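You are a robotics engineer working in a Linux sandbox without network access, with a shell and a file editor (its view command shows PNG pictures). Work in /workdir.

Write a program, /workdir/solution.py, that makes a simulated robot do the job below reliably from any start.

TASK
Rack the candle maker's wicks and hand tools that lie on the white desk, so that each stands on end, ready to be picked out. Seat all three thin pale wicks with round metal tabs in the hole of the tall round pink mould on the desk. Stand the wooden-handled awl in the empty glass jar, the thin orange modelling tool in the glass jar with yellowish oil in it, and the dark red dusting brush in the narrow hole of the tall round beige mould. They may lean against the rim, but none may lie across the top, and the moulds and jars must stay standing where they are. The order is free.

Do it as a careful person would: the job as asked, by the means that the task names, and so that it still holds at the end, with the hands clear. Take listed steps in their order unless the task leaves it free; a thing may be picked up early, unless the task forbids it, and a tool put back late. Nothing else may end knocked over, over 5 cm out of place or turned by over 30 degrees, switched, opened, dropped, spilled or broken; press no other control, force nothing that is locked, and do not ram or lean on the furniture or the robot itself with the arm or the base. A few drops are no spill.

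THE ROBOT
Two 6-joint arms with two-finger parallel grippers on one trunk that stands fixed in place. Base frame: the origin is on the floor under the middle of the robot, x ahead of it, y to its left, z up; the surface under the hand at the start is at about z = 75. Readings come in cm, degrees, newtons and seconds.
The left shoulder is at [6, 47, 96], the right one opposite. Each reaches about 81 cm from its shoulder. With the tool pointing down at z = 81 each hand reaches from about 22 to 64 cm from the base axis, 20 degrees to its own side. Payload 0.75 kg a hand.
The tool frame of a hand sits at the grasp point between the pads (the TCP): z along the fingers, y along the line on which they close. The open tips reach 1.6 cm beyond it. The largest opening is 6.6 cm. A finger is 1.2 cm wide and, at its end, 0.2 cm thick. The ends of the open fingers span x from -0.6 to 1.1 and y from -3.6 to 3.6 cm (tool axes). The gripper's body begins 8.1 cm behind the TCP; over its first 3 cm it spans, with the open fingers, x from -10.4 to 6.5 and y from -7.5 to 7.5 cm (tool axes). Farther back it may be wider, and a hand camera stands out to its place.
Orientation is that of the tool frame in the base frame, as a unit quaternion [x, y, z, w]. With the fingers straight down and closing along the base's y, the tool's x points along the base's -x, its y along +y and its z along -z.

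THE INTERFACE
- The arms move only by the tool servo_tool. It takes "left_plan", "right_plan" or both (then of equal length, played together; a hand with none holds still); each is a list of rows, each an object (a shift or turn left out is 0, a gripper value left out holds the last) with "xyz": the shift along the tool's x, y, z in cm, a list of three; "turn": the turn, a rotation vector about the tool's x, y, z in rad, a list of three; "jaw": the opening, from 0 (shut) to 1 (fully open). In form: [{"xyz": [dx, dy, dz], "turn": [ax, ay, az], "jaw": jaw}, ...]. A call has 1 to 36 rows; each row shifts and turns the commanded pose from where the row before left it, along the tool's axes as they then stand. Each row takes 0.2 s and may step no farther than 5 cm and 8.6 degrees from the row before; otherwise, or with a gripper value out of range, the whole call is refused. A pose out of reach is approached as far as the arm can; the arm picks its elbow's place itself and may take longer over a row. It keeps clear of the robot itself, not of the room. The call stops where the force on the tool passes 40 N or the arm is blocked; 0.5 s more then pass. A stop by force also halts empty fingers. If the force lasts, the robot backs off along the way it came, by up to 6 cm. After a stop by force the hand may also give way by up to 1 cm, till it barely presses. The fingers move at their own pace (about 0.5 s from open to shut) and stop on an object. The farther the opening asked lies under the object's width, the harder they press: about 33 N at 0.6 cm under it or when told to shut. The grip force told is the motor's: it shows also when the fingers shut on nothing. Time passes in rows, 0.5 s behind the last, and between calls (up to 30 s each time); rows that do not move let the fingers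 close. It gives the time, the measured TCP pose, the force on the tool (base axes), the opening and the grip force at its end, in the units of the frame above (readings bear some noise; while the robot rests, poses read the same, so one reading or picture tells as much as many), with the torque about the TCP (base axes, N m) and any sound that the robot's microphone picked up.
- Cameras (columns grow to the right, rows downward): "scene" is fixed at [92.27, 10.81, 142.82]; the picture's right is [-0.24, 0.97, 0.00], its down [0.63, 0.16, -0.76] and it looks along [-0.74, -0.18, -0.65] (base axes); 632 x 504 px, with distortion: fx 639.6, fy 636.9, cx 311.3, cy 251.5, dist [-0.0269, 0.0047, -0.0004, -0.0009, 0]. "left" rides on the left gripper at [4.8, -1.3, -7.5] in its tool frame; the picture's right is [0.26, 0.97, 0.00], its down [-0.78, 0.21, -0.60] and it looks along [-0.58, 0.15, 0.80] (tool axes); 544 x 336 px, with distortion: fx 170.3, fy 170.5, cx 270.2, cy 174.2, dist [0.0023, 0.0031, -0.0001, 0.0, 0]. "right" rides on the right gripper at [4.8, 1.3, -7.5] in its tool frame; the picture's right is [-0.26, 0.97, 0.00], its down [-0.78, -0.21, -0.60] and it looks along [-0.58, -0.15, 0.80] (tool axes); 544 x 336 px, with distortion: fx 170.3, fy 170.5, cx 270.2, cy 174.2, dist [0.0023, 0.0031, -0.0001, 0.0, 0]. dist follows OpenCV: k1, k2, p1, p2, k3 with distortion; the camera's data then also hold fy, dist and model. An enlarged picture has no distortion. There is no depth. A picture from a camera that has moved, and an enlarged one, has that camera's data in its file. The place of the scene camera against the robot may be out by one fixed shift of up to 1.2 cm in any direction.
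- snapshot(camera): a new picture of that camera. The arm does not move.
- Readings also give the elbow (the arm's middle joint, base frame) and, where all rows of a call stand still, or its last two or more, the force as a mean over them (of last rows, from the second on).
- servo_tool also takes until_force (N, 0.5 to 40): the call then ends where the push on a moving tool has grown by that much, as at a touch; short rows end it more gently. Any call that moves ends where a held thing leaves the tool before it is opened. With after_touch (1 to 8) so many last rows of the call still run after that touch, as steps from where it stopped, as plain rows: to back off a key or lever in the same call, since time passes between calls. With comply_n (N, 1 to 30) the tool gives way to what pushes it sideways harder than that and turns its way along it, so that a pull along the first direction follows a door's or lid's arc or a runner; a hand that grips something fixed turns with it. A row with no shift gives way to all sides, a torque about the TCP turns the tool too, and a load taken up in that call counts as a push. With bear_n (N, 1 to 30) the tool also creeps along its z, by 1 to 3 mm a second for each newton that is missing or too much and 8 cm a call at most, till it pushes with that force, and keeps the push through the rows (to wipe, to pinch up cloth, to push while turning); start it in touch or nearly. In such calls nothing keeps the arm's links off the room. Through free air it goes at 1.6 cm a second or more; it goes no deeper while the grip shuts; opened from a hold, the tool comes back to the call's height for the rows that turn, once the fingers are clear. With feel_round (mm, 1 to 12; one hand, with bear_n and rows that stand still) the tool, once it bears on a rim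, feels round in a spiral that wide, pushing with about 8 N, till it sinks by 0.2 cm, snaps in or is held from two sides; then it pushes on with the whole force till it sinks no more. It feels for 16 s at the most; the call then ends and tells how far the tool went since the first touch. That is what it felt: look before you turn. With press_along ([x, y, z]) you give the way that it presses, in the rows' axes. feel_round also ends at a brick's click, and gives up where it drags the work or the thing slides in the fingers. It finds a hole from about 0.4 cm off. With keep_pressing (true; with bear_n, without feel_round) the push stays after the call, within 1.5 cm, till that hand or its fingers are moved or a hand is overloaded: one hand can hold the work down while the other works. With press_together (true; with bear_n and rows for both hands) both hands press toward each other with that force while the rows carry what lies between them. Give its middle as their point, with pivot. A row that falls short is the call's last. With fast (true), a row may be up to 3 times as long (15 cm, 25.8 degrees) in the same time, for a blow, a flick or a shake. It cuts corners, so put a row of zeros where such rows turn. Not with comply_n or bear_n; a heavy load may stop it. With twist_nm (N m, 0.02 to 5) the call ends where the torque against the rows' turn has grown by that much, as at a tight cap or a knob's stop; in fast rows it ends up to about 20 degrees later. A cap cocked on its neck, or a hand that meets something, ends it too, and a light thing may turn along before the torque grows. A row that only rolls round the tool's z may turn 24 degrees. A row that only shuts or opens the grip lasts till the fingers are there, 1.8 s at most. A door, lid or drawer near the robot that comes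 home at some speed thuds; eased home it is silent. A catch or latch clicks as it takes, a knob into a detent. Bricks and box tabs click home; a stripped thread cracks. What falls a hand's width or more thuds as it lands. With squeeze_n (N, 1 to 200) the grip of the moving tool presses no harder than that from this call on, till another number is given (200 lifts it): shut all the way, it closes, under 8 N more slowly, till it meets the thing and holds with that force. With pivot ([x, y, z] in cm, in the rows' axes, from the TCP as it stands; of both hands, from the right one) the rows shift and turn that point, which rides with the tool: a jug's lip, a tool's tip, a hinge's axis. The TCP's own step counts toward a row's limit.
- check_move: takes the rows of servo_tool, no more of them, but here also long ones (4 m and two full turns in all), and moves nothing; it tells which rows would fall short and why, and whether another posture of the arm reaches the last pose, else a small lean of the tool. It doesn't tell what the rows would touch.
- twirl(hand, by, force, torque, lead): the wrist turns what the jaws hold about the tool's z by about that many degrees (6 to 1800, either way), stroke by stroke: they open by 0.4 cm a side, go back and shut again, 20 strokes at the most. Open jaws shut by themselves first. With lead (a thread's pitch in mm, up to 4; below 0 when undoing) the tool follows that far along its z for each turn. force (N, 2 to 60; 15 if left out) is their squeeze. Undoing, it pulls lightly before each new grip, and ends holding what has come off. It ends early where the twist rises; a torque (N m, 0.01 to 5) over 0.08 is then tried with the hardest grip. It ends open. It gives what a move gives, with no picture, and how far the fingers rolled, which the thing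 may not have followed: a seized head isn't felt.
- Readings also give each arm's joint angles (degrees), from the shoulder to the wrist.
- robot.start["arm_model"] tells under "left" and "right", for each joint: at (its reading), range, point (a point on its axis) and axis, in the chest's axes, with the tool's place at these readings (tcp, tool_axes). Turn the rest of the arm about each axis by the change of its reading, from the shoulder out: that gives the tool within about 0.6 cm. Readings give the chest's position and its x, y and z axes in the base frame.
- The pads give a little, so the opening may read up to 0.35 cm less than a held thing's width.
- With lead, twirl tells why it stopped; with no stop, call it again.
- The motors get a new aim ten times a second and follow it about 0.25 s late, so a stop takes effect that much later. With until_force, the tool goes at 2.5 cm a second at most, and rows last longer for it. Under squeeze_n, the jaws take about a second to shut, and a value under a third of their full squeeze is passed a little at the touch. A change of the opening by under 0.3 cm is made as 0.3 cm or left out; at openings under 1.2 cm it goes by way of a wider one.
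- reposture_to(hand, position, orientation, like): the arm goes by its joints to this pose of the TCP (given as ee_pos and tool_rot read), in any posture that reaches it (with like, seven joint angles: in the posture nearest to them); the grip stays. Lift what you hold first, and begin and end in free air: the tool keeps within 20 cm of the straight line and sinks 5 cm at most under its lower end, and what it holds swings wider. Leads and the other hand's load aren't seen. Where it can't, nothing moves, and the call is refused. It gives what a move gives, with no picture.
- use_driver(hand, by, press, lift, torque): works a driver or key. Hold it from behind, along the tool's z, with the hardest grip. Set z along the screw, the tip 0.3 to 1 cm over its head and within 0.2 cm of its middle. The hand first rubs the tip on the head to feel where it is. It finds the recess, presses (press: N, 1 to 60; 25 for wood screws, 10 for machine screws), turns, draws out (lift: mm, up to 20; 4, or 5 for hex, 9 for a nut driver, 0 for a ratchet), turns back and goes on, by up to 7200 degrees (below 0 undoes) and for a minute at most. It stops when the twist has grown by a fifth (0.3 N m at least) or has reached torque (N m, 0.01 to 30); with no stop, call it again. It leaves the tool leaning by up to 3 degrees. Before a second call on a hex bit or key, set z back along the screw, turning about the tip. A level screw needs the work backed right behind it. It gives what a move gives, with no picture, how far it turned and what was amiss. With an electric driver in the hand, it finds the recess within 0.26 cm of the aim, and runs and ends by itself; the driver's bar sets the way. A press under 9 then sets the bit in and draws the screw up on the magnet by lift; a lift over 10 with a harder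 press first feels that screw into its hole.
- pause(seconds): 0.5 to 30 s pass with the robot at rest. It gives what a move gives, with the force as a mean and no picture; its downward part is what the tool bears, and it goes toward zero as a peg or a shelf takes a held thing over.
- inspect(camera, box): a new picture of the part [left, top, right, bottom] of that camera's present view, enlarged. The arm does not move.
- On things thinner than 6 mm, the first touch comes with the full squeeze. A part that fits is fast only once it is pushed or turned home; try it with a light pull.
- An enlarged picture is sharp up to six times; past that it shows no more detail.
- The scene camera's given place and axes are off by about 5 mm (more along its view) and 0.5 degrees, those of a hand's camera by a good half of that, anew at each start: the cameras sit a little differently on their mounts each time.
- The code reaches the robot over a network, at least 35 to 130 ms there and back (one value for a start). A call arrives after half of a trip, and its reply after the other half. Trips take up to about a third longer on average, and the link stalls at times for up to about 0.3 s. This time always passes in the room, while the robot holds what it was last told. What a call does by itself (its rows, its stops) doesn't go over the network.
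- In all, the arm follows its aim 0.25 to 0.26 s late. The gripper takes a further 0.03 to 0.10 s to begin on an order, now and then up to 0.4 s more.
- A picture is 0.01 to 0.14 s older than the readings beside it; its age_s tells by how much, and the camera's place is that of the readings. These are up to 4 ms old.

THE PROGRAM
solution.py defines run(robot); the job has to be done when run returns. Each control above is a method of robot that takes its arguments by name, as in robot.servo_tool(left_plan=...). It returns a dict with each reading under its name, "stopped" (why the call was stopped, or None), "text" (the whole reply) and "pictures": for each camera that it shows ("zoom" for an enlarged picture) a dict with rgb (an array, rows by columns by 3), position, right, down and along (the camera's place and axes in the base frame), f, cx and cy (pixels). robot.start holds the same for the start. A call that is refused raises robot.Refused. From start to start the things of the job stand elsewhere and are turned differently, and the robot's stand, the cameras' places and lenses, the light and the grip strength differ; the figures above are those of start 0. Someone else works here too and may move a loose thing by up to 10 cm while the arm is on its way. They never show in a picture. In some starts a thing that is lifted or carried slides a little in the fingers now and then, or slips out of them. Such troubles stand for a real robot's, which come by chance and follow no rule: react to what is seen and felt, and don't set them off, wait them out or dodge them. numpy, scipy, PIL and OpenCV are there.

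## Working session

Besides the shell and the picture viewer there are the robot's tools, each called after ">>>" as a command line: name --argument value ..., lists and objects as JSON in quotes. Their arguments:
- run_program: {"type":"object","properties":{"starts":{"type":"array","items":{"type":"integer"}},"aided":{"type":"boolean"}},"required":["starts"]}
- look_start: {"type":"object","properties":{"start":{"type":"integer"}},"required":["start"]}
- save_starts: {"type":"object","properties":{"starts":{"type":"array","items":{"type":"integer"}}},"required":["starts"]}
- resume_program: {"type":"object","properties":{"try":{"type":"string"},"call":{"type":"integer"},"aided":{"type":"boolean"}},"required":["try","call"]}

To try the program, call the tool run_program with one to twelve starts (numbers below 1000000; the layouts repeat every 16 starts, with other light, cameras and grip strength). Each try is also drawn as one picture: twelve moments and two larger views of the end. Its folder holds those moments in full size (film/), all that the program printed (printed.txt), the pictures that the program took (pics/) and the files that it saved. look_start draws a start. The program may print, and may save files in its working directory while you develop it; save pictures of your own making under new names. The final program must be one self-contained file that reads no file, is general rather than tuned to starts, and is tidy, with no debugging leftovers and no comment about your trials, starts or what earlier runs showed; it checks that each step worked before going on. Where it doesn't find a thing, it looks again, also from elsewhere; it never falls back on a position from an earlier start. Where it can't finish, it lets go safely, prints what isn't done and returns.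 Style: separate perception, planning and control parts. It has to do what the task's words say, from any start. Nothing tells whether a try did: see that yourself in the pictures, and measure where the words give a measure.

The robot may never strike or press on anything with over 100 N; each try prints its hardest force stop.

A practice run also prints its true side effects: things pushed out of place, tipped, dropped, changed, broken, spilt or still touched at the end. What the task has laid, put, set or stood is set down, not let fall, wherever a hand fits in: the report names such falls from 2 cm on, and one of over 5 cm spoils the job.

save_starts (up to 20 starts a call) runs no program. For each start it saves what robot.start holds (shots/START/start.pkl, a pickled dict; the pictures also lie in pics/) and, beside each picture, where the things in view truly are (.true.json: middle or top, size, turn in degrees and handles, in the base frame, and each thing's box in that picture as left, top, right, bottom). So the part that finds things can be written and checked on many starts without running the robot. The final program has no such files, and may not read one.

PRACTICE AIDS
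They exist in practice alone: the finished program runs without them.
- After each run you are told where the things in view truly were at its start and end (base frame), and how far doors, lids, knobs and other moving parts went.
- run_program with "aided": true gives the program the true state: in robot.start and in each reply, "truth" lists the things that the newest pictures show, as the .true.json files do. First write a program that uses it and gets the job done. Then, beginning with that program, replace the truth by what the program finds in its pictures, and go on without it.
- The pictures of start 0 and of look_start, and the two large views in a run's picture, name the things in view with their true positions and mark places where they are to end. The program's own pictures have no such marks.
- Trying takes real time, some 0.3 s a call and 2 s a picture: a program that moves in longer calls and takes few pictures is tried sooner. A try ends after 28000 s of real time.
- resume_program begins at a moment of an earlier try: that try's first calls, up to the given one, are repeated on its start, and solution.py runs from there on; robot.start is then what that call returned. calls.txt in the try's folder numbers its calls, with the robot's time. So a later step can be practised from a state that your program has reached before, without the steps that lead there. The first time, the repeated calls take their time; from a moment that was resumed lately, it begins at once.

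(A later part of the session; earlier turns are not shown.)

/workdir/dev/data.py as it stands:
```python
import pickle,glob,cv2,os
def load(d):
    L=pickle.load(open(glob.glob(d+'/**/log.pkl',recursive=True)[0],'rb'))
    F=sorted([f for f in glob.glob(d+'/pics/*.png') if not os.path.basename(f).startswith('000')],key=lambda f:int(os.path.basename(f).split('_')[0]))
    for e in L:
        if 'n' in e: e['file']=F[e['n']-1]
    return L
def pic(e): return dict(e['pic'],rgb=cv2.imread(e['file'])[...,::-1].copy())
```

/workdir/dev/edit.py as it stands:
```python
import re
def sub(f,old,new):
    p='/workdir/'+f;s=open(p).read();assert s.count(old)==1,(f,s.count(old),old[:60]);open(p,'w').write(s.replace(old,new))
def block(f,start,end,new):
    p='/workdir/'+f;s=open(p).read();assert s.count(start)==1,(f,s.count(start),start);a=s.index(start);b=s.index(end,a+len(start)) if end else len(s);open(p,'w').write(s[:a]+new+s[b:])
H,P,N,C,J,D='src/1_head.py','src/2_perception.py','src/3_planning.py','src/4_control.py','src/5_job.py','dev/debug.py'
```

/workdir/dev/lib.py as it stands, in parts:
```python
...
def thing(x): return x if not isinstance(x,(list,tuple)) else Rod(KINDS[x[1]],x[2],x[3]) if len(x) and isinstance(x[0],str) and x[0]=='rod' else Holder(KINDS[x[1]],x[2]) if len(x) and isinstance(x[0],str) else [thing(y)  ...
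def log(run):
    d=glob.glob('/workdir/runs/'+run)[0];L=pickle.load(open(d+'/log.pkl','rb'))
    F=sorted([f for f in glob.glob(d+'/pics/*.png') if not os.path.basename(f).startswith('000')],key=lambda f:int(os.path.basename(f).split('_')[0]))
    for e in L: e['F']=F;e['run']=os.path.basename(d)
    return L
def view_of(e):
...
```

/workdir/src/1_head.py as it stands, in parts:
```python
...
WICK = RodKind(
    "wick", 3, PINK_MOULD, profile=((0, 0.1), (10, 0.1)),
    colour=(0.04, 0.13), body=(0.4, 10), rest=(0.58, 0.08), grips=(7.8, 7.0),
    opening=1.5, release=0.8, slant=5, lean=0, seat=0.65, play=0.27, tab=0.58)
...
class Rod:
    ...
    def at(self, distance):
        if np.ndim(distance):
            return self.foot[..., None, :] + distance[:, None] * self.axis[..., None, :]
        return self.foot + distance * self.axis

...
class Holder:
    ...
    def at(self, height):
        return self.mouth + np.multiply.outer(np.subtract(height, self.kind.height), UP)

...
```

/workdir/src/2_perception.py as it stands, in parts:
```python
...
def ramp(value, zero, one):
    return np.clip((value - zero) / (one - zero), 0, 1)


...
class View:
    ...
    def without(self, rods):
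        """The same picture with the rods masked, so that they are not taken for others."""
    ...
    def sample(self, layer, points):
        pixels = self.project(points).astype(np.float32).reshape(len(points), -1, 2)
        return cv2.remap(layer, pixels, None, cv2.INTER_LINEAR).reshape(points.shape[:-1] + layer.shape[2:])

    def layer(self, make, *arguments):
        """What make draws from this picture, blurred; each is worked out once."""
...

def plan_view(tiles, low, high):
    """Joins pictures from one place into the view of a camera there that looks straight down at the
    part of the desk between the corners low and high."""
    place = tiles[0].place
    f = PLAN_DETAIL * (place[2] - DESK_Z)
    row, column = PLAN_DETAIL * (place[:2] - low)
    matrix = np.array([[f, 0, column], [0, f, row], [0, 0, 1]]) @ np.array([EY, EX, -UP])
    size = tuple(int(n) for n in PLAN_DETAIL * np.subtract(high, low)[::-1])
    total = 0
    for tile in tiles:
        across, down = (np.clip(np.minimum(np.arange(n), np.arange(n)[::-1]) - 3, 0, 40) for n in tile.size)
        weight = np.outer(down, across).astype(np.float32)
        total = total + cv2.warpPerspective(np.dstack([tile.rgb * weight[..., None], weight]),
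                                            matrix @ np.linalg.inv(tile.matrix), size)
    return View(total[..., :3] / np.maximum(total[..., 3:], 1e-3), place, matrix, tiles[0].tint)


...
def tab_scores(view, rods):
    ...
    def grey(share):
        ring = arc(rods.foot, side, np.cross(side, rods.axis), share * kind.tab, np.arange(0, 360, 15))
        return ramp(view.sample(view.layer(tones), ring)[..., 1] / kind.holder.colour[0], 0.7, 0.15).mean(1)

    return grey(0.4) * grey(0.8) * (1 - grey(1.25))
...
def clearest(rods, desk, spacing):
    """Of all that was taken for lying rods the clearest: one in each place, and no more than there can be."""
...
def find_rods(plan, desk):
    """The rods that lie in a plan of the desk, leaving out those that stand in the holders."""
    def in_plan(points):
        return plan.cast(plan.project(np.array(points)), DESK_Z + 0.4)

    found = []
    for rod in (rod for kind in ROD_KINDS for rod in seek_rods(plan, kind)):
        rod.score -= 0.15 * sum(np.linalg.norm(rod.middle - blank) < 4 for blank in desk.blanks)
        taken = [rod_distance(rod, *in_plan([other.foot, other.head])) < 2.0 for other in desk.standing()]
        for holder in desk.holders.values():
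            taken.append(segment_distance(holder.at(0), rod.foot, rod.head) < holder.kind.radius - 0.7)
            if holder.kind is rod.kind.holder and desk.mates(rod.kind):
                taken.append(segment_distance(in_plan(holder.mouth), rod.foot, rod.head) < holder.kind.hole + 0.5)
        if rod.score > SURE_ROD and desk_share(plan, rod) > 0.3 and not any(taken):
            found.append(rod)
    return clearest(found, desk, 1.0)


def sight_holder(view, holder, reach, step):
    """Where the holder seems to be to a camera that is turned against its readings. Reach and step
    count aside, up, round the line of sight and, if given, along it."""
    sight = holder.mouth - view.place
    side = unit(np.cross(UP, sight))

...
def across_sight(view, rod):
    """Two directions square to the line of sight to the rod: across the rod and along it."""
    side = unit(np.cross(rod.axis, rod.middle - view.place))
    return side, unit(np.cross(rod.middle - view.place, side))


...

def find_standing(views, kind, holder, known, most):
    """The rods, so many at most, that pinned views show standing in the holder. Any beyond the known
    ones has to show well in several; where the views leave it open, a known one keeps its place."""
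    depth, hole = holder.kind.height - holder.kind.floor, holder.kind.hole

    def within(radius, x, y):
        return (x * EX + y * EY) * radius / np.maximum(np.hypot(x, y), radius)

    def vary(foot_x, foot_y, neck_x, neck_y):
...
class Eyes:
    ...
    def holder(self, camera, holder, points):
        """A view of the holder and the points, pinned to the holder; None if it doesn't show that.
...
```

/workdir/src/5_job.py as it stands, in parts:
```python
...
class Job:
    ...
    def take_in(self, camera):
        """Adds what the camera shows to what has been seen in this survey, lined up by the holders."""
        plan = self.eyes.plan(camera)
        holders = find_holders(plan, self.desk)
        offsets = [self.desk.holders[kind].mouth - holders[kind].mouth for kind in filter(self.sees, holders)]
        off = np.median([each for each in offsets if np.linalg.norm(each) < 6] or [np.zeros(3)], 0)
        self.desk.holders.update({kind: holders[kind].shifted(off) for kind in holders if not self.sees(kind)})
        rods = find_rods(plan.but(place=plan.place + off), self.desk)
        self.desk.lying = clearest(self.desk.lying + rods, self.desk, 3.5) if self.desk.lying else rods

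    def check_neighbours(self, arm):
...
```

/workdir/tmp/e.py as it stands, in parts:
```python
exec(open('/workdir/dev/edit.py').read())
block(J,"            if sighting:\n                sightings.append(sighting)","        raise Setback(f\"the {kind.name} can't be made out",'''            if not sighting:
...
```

View /workdir/tmp/a.png

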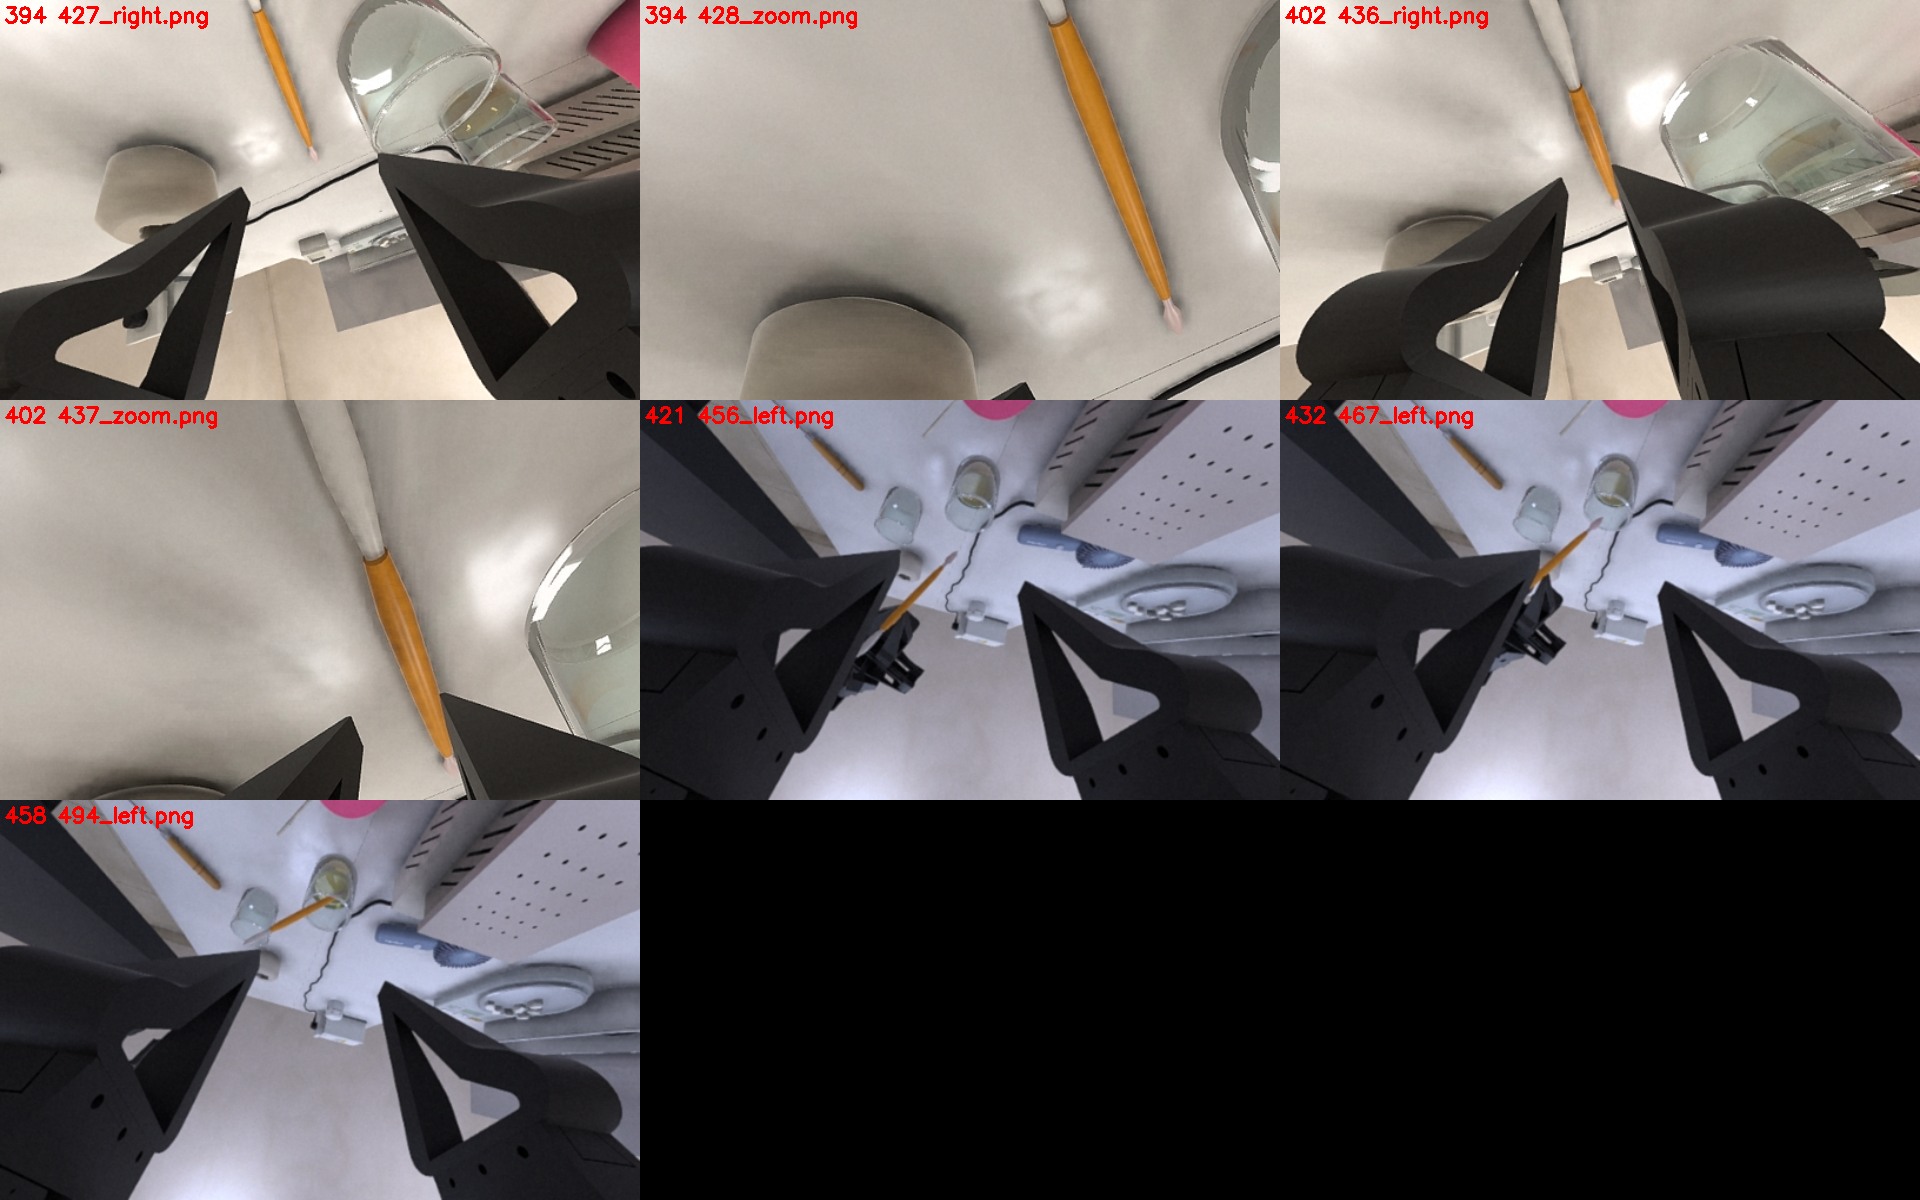

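```bash
cd /workdir && cat dev/t_stand.py; cat > dev/t_width.py <<'E'
exec(open('dev/lib.py').read())
import itertools
def stem_width(view, rod, sunk):
    side, _ = across_sight(view, rod)
    offsets = np.linspace(-0.6, 0.6, 25)
    colour = view.sample(view.layer(likeness, rod.kind.colour), rod.at(np.linspace(sunk, rod.kind.length - 1, 12))[:, None] + offsets[:, None] * side)
    red = view.sample(view.layer(tones), rod.at(np.linspace(sunk, rod.kind.length - 1, 12))[:, None] + offsets[:, None] * side)[...,1]
    grey = ramp(red / rod.kind.holder.colour[0], 0.7, 0.15)
    ok = (grey[:,0]<0.2)&(grey[:,-1]<0.2)
    return np.median(grey[ok].sum(1))*0.05 if ok.sum()>2 else 0
for run in sorted(glob.glob('runs/'+sys.argv[1])):
    L=log(os.path.basename(run))
    S=[e for e in L if e['tag']=='stand' and e['args'][0][1]=='pink mould']
    for c,G in itertools.groupby(S,key=lambda e:e['c']):
        G=list(G);h,known=thing(G[0]['args']);V=[view_of(e) for e in G]
        F=find_standing(V,WICK,h,known,len(known))
        print(os.path.basename(run),c,len(F),len(known),[[round(float(stem_width(v,f,3.0)),2) for v in V] for f in F],flush=True)
E
python dev/t_width.py '029_start*'
```

```text
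from lib import *
ims=[]
for run in sorted(glob.glob('/workdir/runs/'+sys.argv[1])):
    L=[e for e in log(os.path.basename(run)) if e['tag']=='stand'];o=[]
    for c,G in itertools.groupby(L,key=lambda e:e['c']):
        G=list(G);h,known=thing(G[0]['args']);kind=next(k for k in ROD_KINDS if k.holder is h.kind);V=[view_of(e) for e in G]
        F=find_standing(V,kind,h,known,kind.count)
        o.append('%s%d/%d%s'%(kind.name[0],len(F),len(known),'!' if len(F)!=len(known) else '')+'('+' '.join('%.2f'%f.score for f in F)+')')
    print(os.path.basename(run),*o,flush=True)
029_start100 94 1 1 [[0.2, 0.16]]
029_start100 171 2 2 [[0.2, 0.15], [0.22, 0.17]]
029_start100 248 3 3 [[0.32, 0.0], [0.22, 0.0], [0.3, 0.16]]
029_start100 536 3 3 [[0.32, 0.37], [0.22, 0.0], [0.3, 0.21]]
029_start101 83 1 1 [[0.17, 0.17]]
029_start101 168 2 2 [[0.18, 0.43], [0.17, 0.36]]
029_start101 540 3 3 [[0.18, 0.18], [0.35, 0.35], [0.35, 0.33]]
029_start101 563 3 3 [[0.17, 0.19], [0.33, 0.33], [0.34, 0.32]]
029_start102 85 1 1 [[0.19, 0.14]]
029_start102 160 2 2 [[0.2, 0.21], [0.23, 0.14]]
029_start102 233 3 3 [[0.28, 0.15], [0.2, 0.2], [0.32, 0.15]]
029_start102 523 3 3 [[0.29, 0.16], [0.19, 0.22], [0.32, 0.32]]
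029_start105 77 1 1 [[0.19, 0.17]]
029_start105 152 2 2 [[0.39, 0.18], [0.41, 0.18]]
029_start105 230 3 3 [[0.4, 0.19], [0.4, 0.36], [0.2, 0.0]]
029_start105 498 3 3 [[0.19, 0.18], [0.41, 0.37], [0.39, 0.14]]
029_start107 82 1 1 [[0.19, 0.17]]
029_start107 156 2 2 [[0.19, 0.0], [0.21, 0.0]]
029_start107 232 3 3 [[0.19, 0.0], [0.22, 0.0], [0.19, 0.13]]
029_start107 509 3 3 [[0.19, 0.27], [0.2, 0.17], [0.18, 0.34]]
029_start109 79 1 1 [[0.22, 0.13]]
029_start109 158 2 2 [[0.2, 0.18], [0.22, 0.12]]
029_start109 238 3 3 [[0.2, 0.27], [0.34, 0.12], [0.43, 0.0]]
029_start109 521 3 3 [[0.2, 0.3], [0.42, 0.17], [0.36, 0.32]]
029_start112 77 1 1 [[0.18, 0.21]]
029_start112 147 2 2 [[0.18, 0.22], [0.19, 0.19]]
029_start112 217 3 3 [[0.19, 0.21], [0.17, 0.19], [0.16, 0.22]]
029_start112 494 3 3 [[0.17, 0.2], [0.15, 0.4], [0.19, 0.44]]
029_start113 100 1 1 [[0.19, 0.19]]
029_start113 173 2 2 [[0.2, 0.18], [0.21, 0.16]]
029_start113 254 3 3 [[0.33, 0.17], [0.2, 0.22], [0.4, 0.26]]
029_start113 541 3 3 [[0.42, 0.19], [0.2, 0.0], [0.0, 0.0]]
029_start114 83 1 1 [[0.2, 0.16]]
029_start114 157 2 2 [[0.2, 0.32], [0.22, 0.0]]
029_start114 236 2 3 [[0.42, 0.37], [0.22, 0.2]]
029_start114 243 2 3 [[0.41, 0.37, 0.41], [0.22, 0.18, 0.22]]
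029_start114 251 2 3 [[0.42, 0.37, 0.41, 0.42], [0.22, 0.18, 0.22, 0.4]]
029_start114 259 2 3 [[0.42, 0.37, 0.41, 0.42, 0.41], [0.22, 0.2, 0.22, 0.41, 0.23]]
029_start114 1156 2 2 [[0.42, 0.52], [0.22, 0.22]]
029_start115 86 1 1 [[0.21, 0.22]]
029_start115 157 2 2 [[0.21, 0.16], [0.21, 0.18]]
029_start115 234 3 3 [[0.19, 0.19], [0.41, 0.0], [0.2, 0.15]]
029_start115 500 3 3 [[0.19, 0.2], [0.41, 0.17], [0.43, 0.15]]
029_start119 113 1 1 [[0.21, 0.18]]
029_start119 252 2 2 [[0.4, 0.19], [0.39, 0.19]]
029_start119 328 3 3 [[0.21, 0.18], [0.2, 0.0], [0.0, 0.0]]
029_start119 615 3 3 [[0.21, 0.18], [0.0, 0.0], [0.0, 0.0]]
029_start124 84 1 1 [[0.2, 0.19]]
029_start124 165 2 2 [[0.22, 0.0], [0.2, 0.0]]
029_start124 245 3 3 [[0.36, 0.19], [0.2, 0.0], [0.2, 0.21]]
029_start124 507 3 3 [[0.21, 0.15], [0.27, 0.15], [0.39, 0.13]]
```

```bash
cd /workdir && cp -r src src_bak4 && python - <<'E'
exec(open('/workdir/dev/edit.py').read())
sub(P,'''def plan_view(tiles, low, high):''','''def greyness(view, colour):
    """0 on a holder of that red colour, in light or shade, and 1 on a grey or pale thing before it."""
    return ramp(view.layer(tones)[..., 1] / colour[0], 0.7, 0.15)


def plan_view(tiles, low, high):''')
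sub(P,'''        return ramp(view.sample(view.layer(tones), ring)[..., 1] / kind.holder.colour[0], 0.7, 0.15).mean(1)
''','''        return view.sample(view.layer(greyness, kind.holder.colour), ring).mean(1)
''')
sub(P,'''def find_standing(views, kind, holder, known, most):''','''def looks_double(view, rod):
    """Whether a stem shows so wide before its red holder that there are two side by side."""
    side, _ = across_sight(view, rod)
    offsets = np.linspace(-3, 3, 25)[:, None] * rod.kind.thickness * side
    strip = rod.at(np.linspace(0.3, 0.9, 12) * rod.kind.length)[:, None] + offsets
    grey = view.sample(view.layer(greyness, rod.kind.holder.colour) * view.free, strip)
    widths = grey[np.all(grey[:, [0, -1]] < 0.2, 1)].sum(1) / 4
    return len(widths) > 2 and np.median(widths) > 1.55


def find_standing(views, kind, holder, known, most):''')
sub(P,'''        found.append(rod)
    return found


class Eyes''','''        found.append(rod)
    for rod in list(found):
        rest = [view.without(other for other in found if other is not rod) for view in views]
        if len(found) < min(len(known), most) and sum(looks_double(view, rod) for view in rest) > 1:
            found.append(rod)
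    return found


class Eyes''')
sub(J,'''        self.desk.lying = clearest(self.desk.lying + rods, self.desk, 3.5) if self.desk.lying else rods
''','''        if camera != "scene":       # it places a rod less truly, so it has to see it better to count
            rods = clearest(self.desk.lying + [replace(rod, score=rod.score - 0.15) for rod in rods], self.desk, 3.5)
        self.desk.lying = rods
''')
E
cd dev && python t_stand.py '029_start11*'
```

```text
029_start112 w1/1(1.04) w2/2(1.01 0.88) w3/3(1.07 1.00 0.92) m1/1(0.89) a1/1(0.99) b1/1(0.92) w3/3(1.04 0.96 0.70) m1/1(1.00) a1/1(1.08) b1/1(0.89)
029_start113 w1/1(1.00) w2/2(0.98 0.94) w3/3(0.92 0.89 0.65) m1/1(0.92) a1/1(0.99) b1/1(0.89) w3/3(0.92 0.97 1.00) m1/1(1.02) a1/1(1.09) b1/1(1.01)
029_start114 w1/1(0.93) w2/2(0.83 0.71) w3/3(0.75 0.78 0.75) w3/3(0.81 0.74 0.81) w3/3(0.63 0.59 0.63) w3/3(0.70 0.62 0.70) m1/1(0.91) a1/1(0.91) b1/1(0.90) w2/2(0.86 0.80) m1/1(0.56) a1/1(1.10) b1/1(0.96)
029_start115 w1/1(0.96) w2/2(0.88 0.79) w3/3(0.89 0.54 0.52) m1/1(0.90) a1/1(0.99) b1/1(0.96) w3/3(1.05 0.69 0.55) m1/1(0.95) a1/1(0.93) b1/1(1.03)
029_start119 w1/1(0.96) w2/2(0.67 0.68) w3/3(0.97 0.67 0.62) m1/1(0.89) a1/1(0.80) b1/1(0.96) w3/3(1.01 0.78 0.73) m1/1(1.03) a1/1(0.96) b1/1(0.96)
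```

```bash
cd /workdir && cut -c1-170 runs/029_start119/out.txt | grep -v "^ *[0-9]* c[0-9]*     nb" | head -75; echo; cut -c1-200 runs/029_start101/out.txt | grep -E "RACK|survey|Trying|standing|close" | head -60
```

```text
   4 c12 survey scene p 0.97 [41.9 28.6] b 0.92 [46.2 -8.9] j 0.86 [50.1 14. ] e 0.87 [42.6  4.4] | b 1.08 [ 39. -30.] a 1.06 [23. -3.] m 1.03 [ 35. -11.] w 0.81 [26. 34.
   4 c12 RACK wick [25.68 33.64 75.32] 2.7 left [7. 1. 0. 0.] [-37.  -7. 145.   0.  42. 142.]
  13 c17   close 0.59 [ 2.26 -0.69] -3.2
  15 c20   close 0.69 [-0.99  0.13] 0.2
  19 c27   close 0.58 [ 1.25 -0.15] 0.0
  25 c33   feel True [-0.06  0.09  0.03]
Trying again: stopped in row 1 (left hand): the force on the tool passed its limit at 43 N (the readings are from after the stop); the commanded pose is now the measured 
  33 c47 survey scene p 0.97 [43.2 28.1] b 0.92 [47.5 -9.5] j 0.85 [51.4 13.4] e 0.88 [43.8  3.9] | b 1.08 [ 41. -31.] a 1.06 [24. -4.] m 1.03 [ 36. -11.] w 0.81 [27. 34.
  33 c47 RACK wick [26.94 33.52 75.32] 4.8 left [7.8 1.  0.  0. ] [-37.  -6. 145.   0.  42. 143.]
  42 c52   close 0.61 [ 1.11 -0.12] -3.0
  44 c55   close 0.71 [-1.04  0.06] -0.0
  45 c58   close 0.61 [ 0.95 -0.05] 0.0
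  49 c64   close 0.64 [0.01 0.03] 0.0
  54 c70   feel True [-0.14  0.18 -0.01]
  56 c71   jaws 1.45 -> 0.07
  58 c72   seating 0.1 [  3.  37. 111. -89.  94. 148.] [ 0.56 -0.33 -3.9 ] away [0.   0.94 0.33]
  62 c77     held 0.95 [0.26 0.74 0.29] pin s 0.95 0.0 r0
  68 c84     held 0.61 [ 1.27 -0.56  0.96] pin r 0.96 2.4 r-2
  68 c84   measured rough [ 1.41 -0.28  3.96] doubt 0.19 mis 0.2 tilt 1.3 
  74 c90     tab 0.96 [-0.    0.07  0.06] pin s 0.89 0.1 r0
  74 c94     tab 0.87 [ 0.09 -0.04  0.06] pin r 0.97 1.8 r-1
  74 c94   measured fine [ 0.53 -0.25  0.76] doubt 0.12 mis 0.0 tilt 0.8 
  83 c104   feel False [-0.03 -0.07 -0.05]
  84 c105   jaws 0.07 -> 0.73
  92 c113   standing 1/1 views 2 0.96 [ 0.4 -0.5  1.1] t3
  97 c124 survey scene p 0.97 [42.8 27.8] b 0.92 [47.2 -9.9] j 0.85 [51. 13.] e 0.86 [43.5  3.5] | b 1.08 [ 40. -31.] a 1.06 [24. -4.] m 1.03 [ 36. -12.] w 0.78 [37. 17.]
  97 c124 RACK wick [36.91 16.55 75.32] 4.3 left [7.8 1.  0.  0. ] [-42.  29.  92.   0.  59. -41.]
 105 c129   close 0.83 [0.3  0.37] -1.8
 109 c136   close 0.61 [-0.    0.04] -0.5
 115 c143   feel True [-0.08  0.14  0.06]
 116 c144   jaws 1.49 -> 0.07
 118 c145   seating 3.7 [ -52.   44.   95.   75.  106. -141.] [ 0.33  0.56 -3.9 ] away [-0.47 -0.82  0.33]
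 123 c149     held 0.91 [ 0.44  0.12 -0.17] pin s 0.96 0.0 r0
 128 c156   NOPIN r 0.25 0.7 r2
 135 c163     held 0.31 [-0.73  0.4  -0.91] pin r 0.74 3.8 r11
 135 c163     held 0.30 [-0.17 -1.14 -1.97] pin r 0.74 3.8 r11
 147 c170     held 0.49 [0.   0.06 0.42] pin r 0.81 1.4 r-3
 147 c170   measured rough [1.72 2.46 2.93] doubt 0.27 mis 0.2 tilt 0.9 
 154 c178     tab 0.77 [ 0.08 -0.07 -0.16] pin s 0.94 0.0 r0
 154 c182   NOPIN r 0.26 1.8 r-11
 162 c189   NOPIN r 0.14 6.0 r5
 174 c197   NOPIN r 0.32 1.5 r-3
Trying again: the wick can't be made out over the pink mould
 180 c200   TIGHT left 2.7 2.7 10.2 apart 31.9 held 0.2
 184 c211 survey scene p 0.98 [42.7 28. ] b 0.92 [47.  -9.7] j 0.86 [50.9 13.2] e 0.87 [43.3  3.7] | b 1.08 [ 40. -31.] a 1.06 [24. -4.] m 1.03 [ 35. -11.] w 0.71 [26. 25
 184 c211   seating 4.1 [  3.  39. 107. -75. 103. 149.] [-0.65  0.   -3.9 ] away [0.26 0.91 0.33]
 192 c214     held 0.92 [-0.08 -0.18  0.  ] pin s 0.95 0.0 r0
 198 c221     held 1.08 [-0.24 -0.01 -0.16] pin r 0.95 1.6 r-1
 198 c221   measured rough [-3.02  0.86  2.51] doubt 0.20 mis 0.0 tilt 1.3 
 205 c228     tab 0.88 [ 0.01 -0.   -0.01] pin s 0.88 0.0 r0
 205 c232     tab 0.93 [-0.05  0.06  0.05] pin r 0.98 1.9 r-1
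 205 c232   measured fine [-0.5  -0.02  0.72] doubt 0.12 mis 0.0 tilt 0.8 
 215 c243   feel False [ 0.07 -0.03 -0.01]
 216 c244   jaws 0.1 -> 0.76
 224 c252   standing 2/2 views 2 0.67 [-0.7  0.5  1. ] t9 0.68 [ 0.2 -0.6  1.1] t4
 231 c263 survey scene p 0.99 [42.9 27.8] b 0.93 [47.2 -9.8] j 0.86 [51.1 13. ] e 0.87 [43.5  3.5] | b 1.08 [ 40. -31.] a 1.06 [24. -4.] m 1.03 [ 36. -12.] w 0.72 [27. 25
 231 c263 RACK wick [26.61 24.64 75.32] 5.6 left [7.8 1.  5.  0. ] [-55.   2. 135.   6.  41. 120.]
 241 c268   close 0.85 [0.3  0.31] -3.2
 246 c275   close 0.67 [ 0.55 -0.06] -0.3
 251 c281   feel True [0.   0.15 0.07]
 252 c282   jaws 1.49 -> 0.07
 254 c283   seating 2.4 [  5.  40.  97. -73. 102. 140.] [ 0.33  0.56 -3.9 ] away [0.24 0.91 0.33]
 258 c288     held 0.78 [0.21 0.33 0.07] pin s 0.95 0.0 r0
 265 c295     held 0.76 [-0.05  0.24  0.04] pin r 0.93 1.7 r0
 265 c295   measured rough [0.76 2.74 2.71] doubt 0.19 mis 0.2 tilt 3.1 
 273 c303     tab 0.81 [-0.03  0.05  0.07] pin s 0.88 0.0 r0
 273 c307     tab 0.61 [ 0.21 -0.11  0.1 ] pin r 0.83 2.4 r0
 273 c307   measured fine [0.38 0.43 1.08] doubt 0.12 mis 0.0 tilt 1.2 
 283 c319   feel False [-0.04 -0.02  0.19]
 285 c320   jaws 0.07 -> 0.73
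 292 c328   standing 3/3 views 2 0.97 [ 0.4 -0.5  1.1] t1 0.67 [0.5 1.9 1. ] t14 0.62 [-0.4  1.7  0.4] t30
 300 c339 survey scene p 0.93 [42.9 27.2] b 0.92 [ 47.3 -10.5] j 0.86 [51.1 12.4] e 0.88 [43.6  2.9] | b 1.08 [ 40. -32.] a 1.06 [24. -5.] m 1.03 [ 36. -12.]
 300 c339 RACK modelling tool [ 35.69 -12.19  75.45] 1.6 left [11. -1. 25.  0.] [-59.  51.  53. -14.  54.  35.]
 309 c344   close 0.93 [0.69 0.64] -0.7
 312 c351   close 0.93 [-0.12  0.35] -0.3

   5 c15 survey scene p 0.97 [53.6 32.9] b 0.92 [51.2 -4.8] j 0.82 [49.5 21.4] e 0.85 [48.4  7.3] | b 1.07 [ 32. -25.] a 1.06 [34. 15.] m 1.03 [31.  5.] w 0.84 [37. 23.] w 0.80 [27. 31.] w 0.79 [27. 3
   5 c15 RACK wick [37.35 22.95 75.32] 0.8 left [7.8 1.  0.  0. ] [-35.  23. 102.   0.  55. -34.]
  11 c20   close 0.61 [-0.29 -1.29] 2.7
  12 c23   close 0.61 [-0.06  0.01] 0.0
  16 c32   close 0.63 [0.19 0.28] -0.2
  62 c83   standing 1/1 views 2 0.62 [ 0.6 -0.   1.1] t2
  71 c96 survey scene p 0.98 [54.2 33.4] b 0.92 [51.9 -4.4] j 0.82 [50.2 21.9] e 0.86 [49.1  7.7] | b 1.06 [ 33. -25.] a 1.06 [35. 15.] m 1.03 [32.  5.] w 0.80 [27. 32.] w 0.76 [28. 39.]
  71 c96 RACK wick [27.49 31.51 75.32] 4.4 left [7.8 1.  0.  0. ] [-40.  -3. 141.   0.  42. 140.]
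  81 c101   close 0.79 [-0.72 -2.3 ] 1.5
  83 c104   close 0.60 [0.8  0.09] 0.3
  87 c110   close 0.49 [0.94 0.33] 0.0
 142 c168   standing 2/2 views 2 0.57 [0.5 0.5 1.1] t4 0.61 [-0.6 -0.1  1.1] t3
 152 c181 survey scene p 0.98 [54.2 33.2] b 0.92 [51.8 -4.5] j 0.82 [50.  21.7] e 0.86 [49.   7.6] | b 1.07 [ 33. -25.] a 1.06 [35. 15.] m 1.03 [31.  5.] w 0.76 [28. 39.]
 152 c181 RACK modelling tool [31.5   5.05 75.45] 0.3 left [10.2 -1.  18.   0. ] [-50.  41.  72. -17.  75. 119.]
 162 c186   close 1.06 [-1.07 -2.61] 3.0
Trying again: the modelling tool is not where it was seen
 168 c199 survey scene p 0.98 [53.1 30.5] b 0.92 [50.6 -7.2] j 0.82 [49.  19.1] e 0.85 [47.9  5. ] | b 1.07 [ 32. -27.] a 1.06 [34. 13.] m 1.03 [30.  3.] w 0.77 [26. 37.]
 168 c199 RACK modelling tool [30.42  2.51 75.45] 0.3 left [10.2 -1.  18.   0. ] [-53.  43.  67. -17.  77. 116.]
 178 c204   close 0.99 [-0.09  0.11] 1.7
 182 c210   close 0.98 [-0.51 -0.06] 0.7
 236 c278   standing 1/1 views 2 0.89 [2.7 0.2 0.5] t40
 240 c291 survey scene p 0.86 [52.7 32.7] b 0.92 [50.2 -5. ] j 0.79 [48.6 21.3] e 0.85 [47.5  7.1] | b 1.07 [ 31. -25.] a 1.06 [33. 15.] w 0.78 [26. 39.]
 240 c291 RACK awl [33.17 14.74 75.76] 0.3 left [10.6 -1.  18.   0. ] [-44.  33.  86. -11.  76. 147.]
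 251 c296   close 1.04 [ 0.48 -2.11] 1.3
 252 c299   close 1.05 [0.1  0.04] -0.7
 257 c307   close 1.03 [0.03 0.24] 0.3
 305 c368   standing 1/1 views 2 0.98 [ 1.7  0.2 -0.5] t36
 308 c381 survey scene p 0.86 [52.9 32.6] b 0.92 [50.4 -5. ] j 0.79 [48.8 21.3] e 0.81 [47.4  7.1] | b 1.07 [ 31. -25.] w 0.79 [26. 39.]
 308 c381 RACK brush [ 31.36 -25.25  75.53] 0.5 right [ 8.6 -1.  18.   0. ] [ 27.   4. 134.  27.  36. -83.]
 316 c386   close 0.92 [ 0.74 -0.33] 0.7
 320 c392   close 0.98 [0.09 0.6 ] -1.0
 362 c442   standing 1/1 views 2 0.89 [3.7 0.3 3.6] t40
 366 c455 survey scene p 0.85 [54.1 31.8] b 0.80 [51.8 -5.9] j 0.79 [50.  20.4] e 0.81 [48.8  6.2] | w 0.77 [27. 38.]
 366 c455 RACK wick [27.47 37.98 75.32] 11.3 left [  7.   1.   0. -10.] [-33.  -5. 143.  11.  48. 138.]
 376 c460   close 0.69 [-0.83 -0.8 ] 1.5
 377 c463   close 0.73 [-0.09  0.01] -0.3
 381 c469   close 0.62 [1.04 0.39] 0.8
 439 c540   standing 3/3 views 2 0.92 [-1.5 -1.   0.4] t31 0.53 [1.4 0.1 0.7] t23 0.48 [1.8 0.9 0.4] t31
 449 c555 survey scene p 0.77 [53.4 33.9] b 0.81 [51.  -3.8] j 0.78 [49.2 22.5] e 0.81 [47.9  8.4] |
 456 c563   standing 3/3 views 2 1.12 [-1.5 -0.9  0.4] t31 0.77 [1.7 0.2 0.4] t31 0.58 [1.4 0.5 0.7] t22
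 466 c573   standing 1/1 views 2 0.99 [ 2.7 -0.1  0.5] t40
 473 c583   standing 1/1 views 2 1.09 [ 1.4  0.4 -0.7] t38
 480 c593   standing 1/1 views 2 0.98 [ 3.6 -0.3  3.7] t39
```

```bash
cd /workdir && cat > dev/build.sh <<'E'
cd /workdir
python - <<'P'
parts=[open('src/'+f).read().strip('\n') for f in ('1_head.py','2_perception.py','3_planning.py','4_control.py','5_job.py')]
open('solution.py','w').write('\n\n\n'.join(parts)+'\n')
P
[ "$1" = final ] || cat dev/debug.py >> solution.py
python -c "exec(open('solution.py').read())"
E
sh dev/build.sh final; wc solution.py; awk 'length>120' solution.py; python -m pyflakes solution.py 2>&1 | head; python - <<'E'
import ast,re,collections
s=open('/workdir/solution.py').read();t=ast.parse(s)
names=collections.Counter(re.findall(r'[A-Za-z_]\w*',s))
for n in ast.walk(t):
    if isinstance(n,(ast.FunctionDef,ast.ClassDef)) and names[n.name]<2: print('unused',n.name)
    if isinstance(n,ast.Name) and isinstance(n.ctx,ast.Store) and names[n.id]<2: print('unused var',n.id)
    if isinstance(n,ast.FunctionDef):
        st={x.id for x in ast.walk(n) if isinstance(x,ast.Name) and isinstance(x.ctx,ast.Store)}|{a.arg for a in n.args.args}
        ld={x.id for x in ast.walk(n) if isinstance(x,ast.Name) and isinstance(x.ctx,ast.Load)}
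        if st-ld-{'_'}: print(n.name,st-ld-{'_'})
E
grep -n "open(\|truth\|pickle\|print(" solution.py
```

```text
 1683  9840 81035 solution.py
python3.13: No module named pyflakes
1639:                print(f"Trying again: {setback}")
1674:                print(f"Trying again: {setback}")
1677:            print(f"Not done: {self.desk.missing(kind)} {kind.name} not seen standing in the {kind.holder.name}.")
1679:            print("All wicks and tools stand in their holders.")
```

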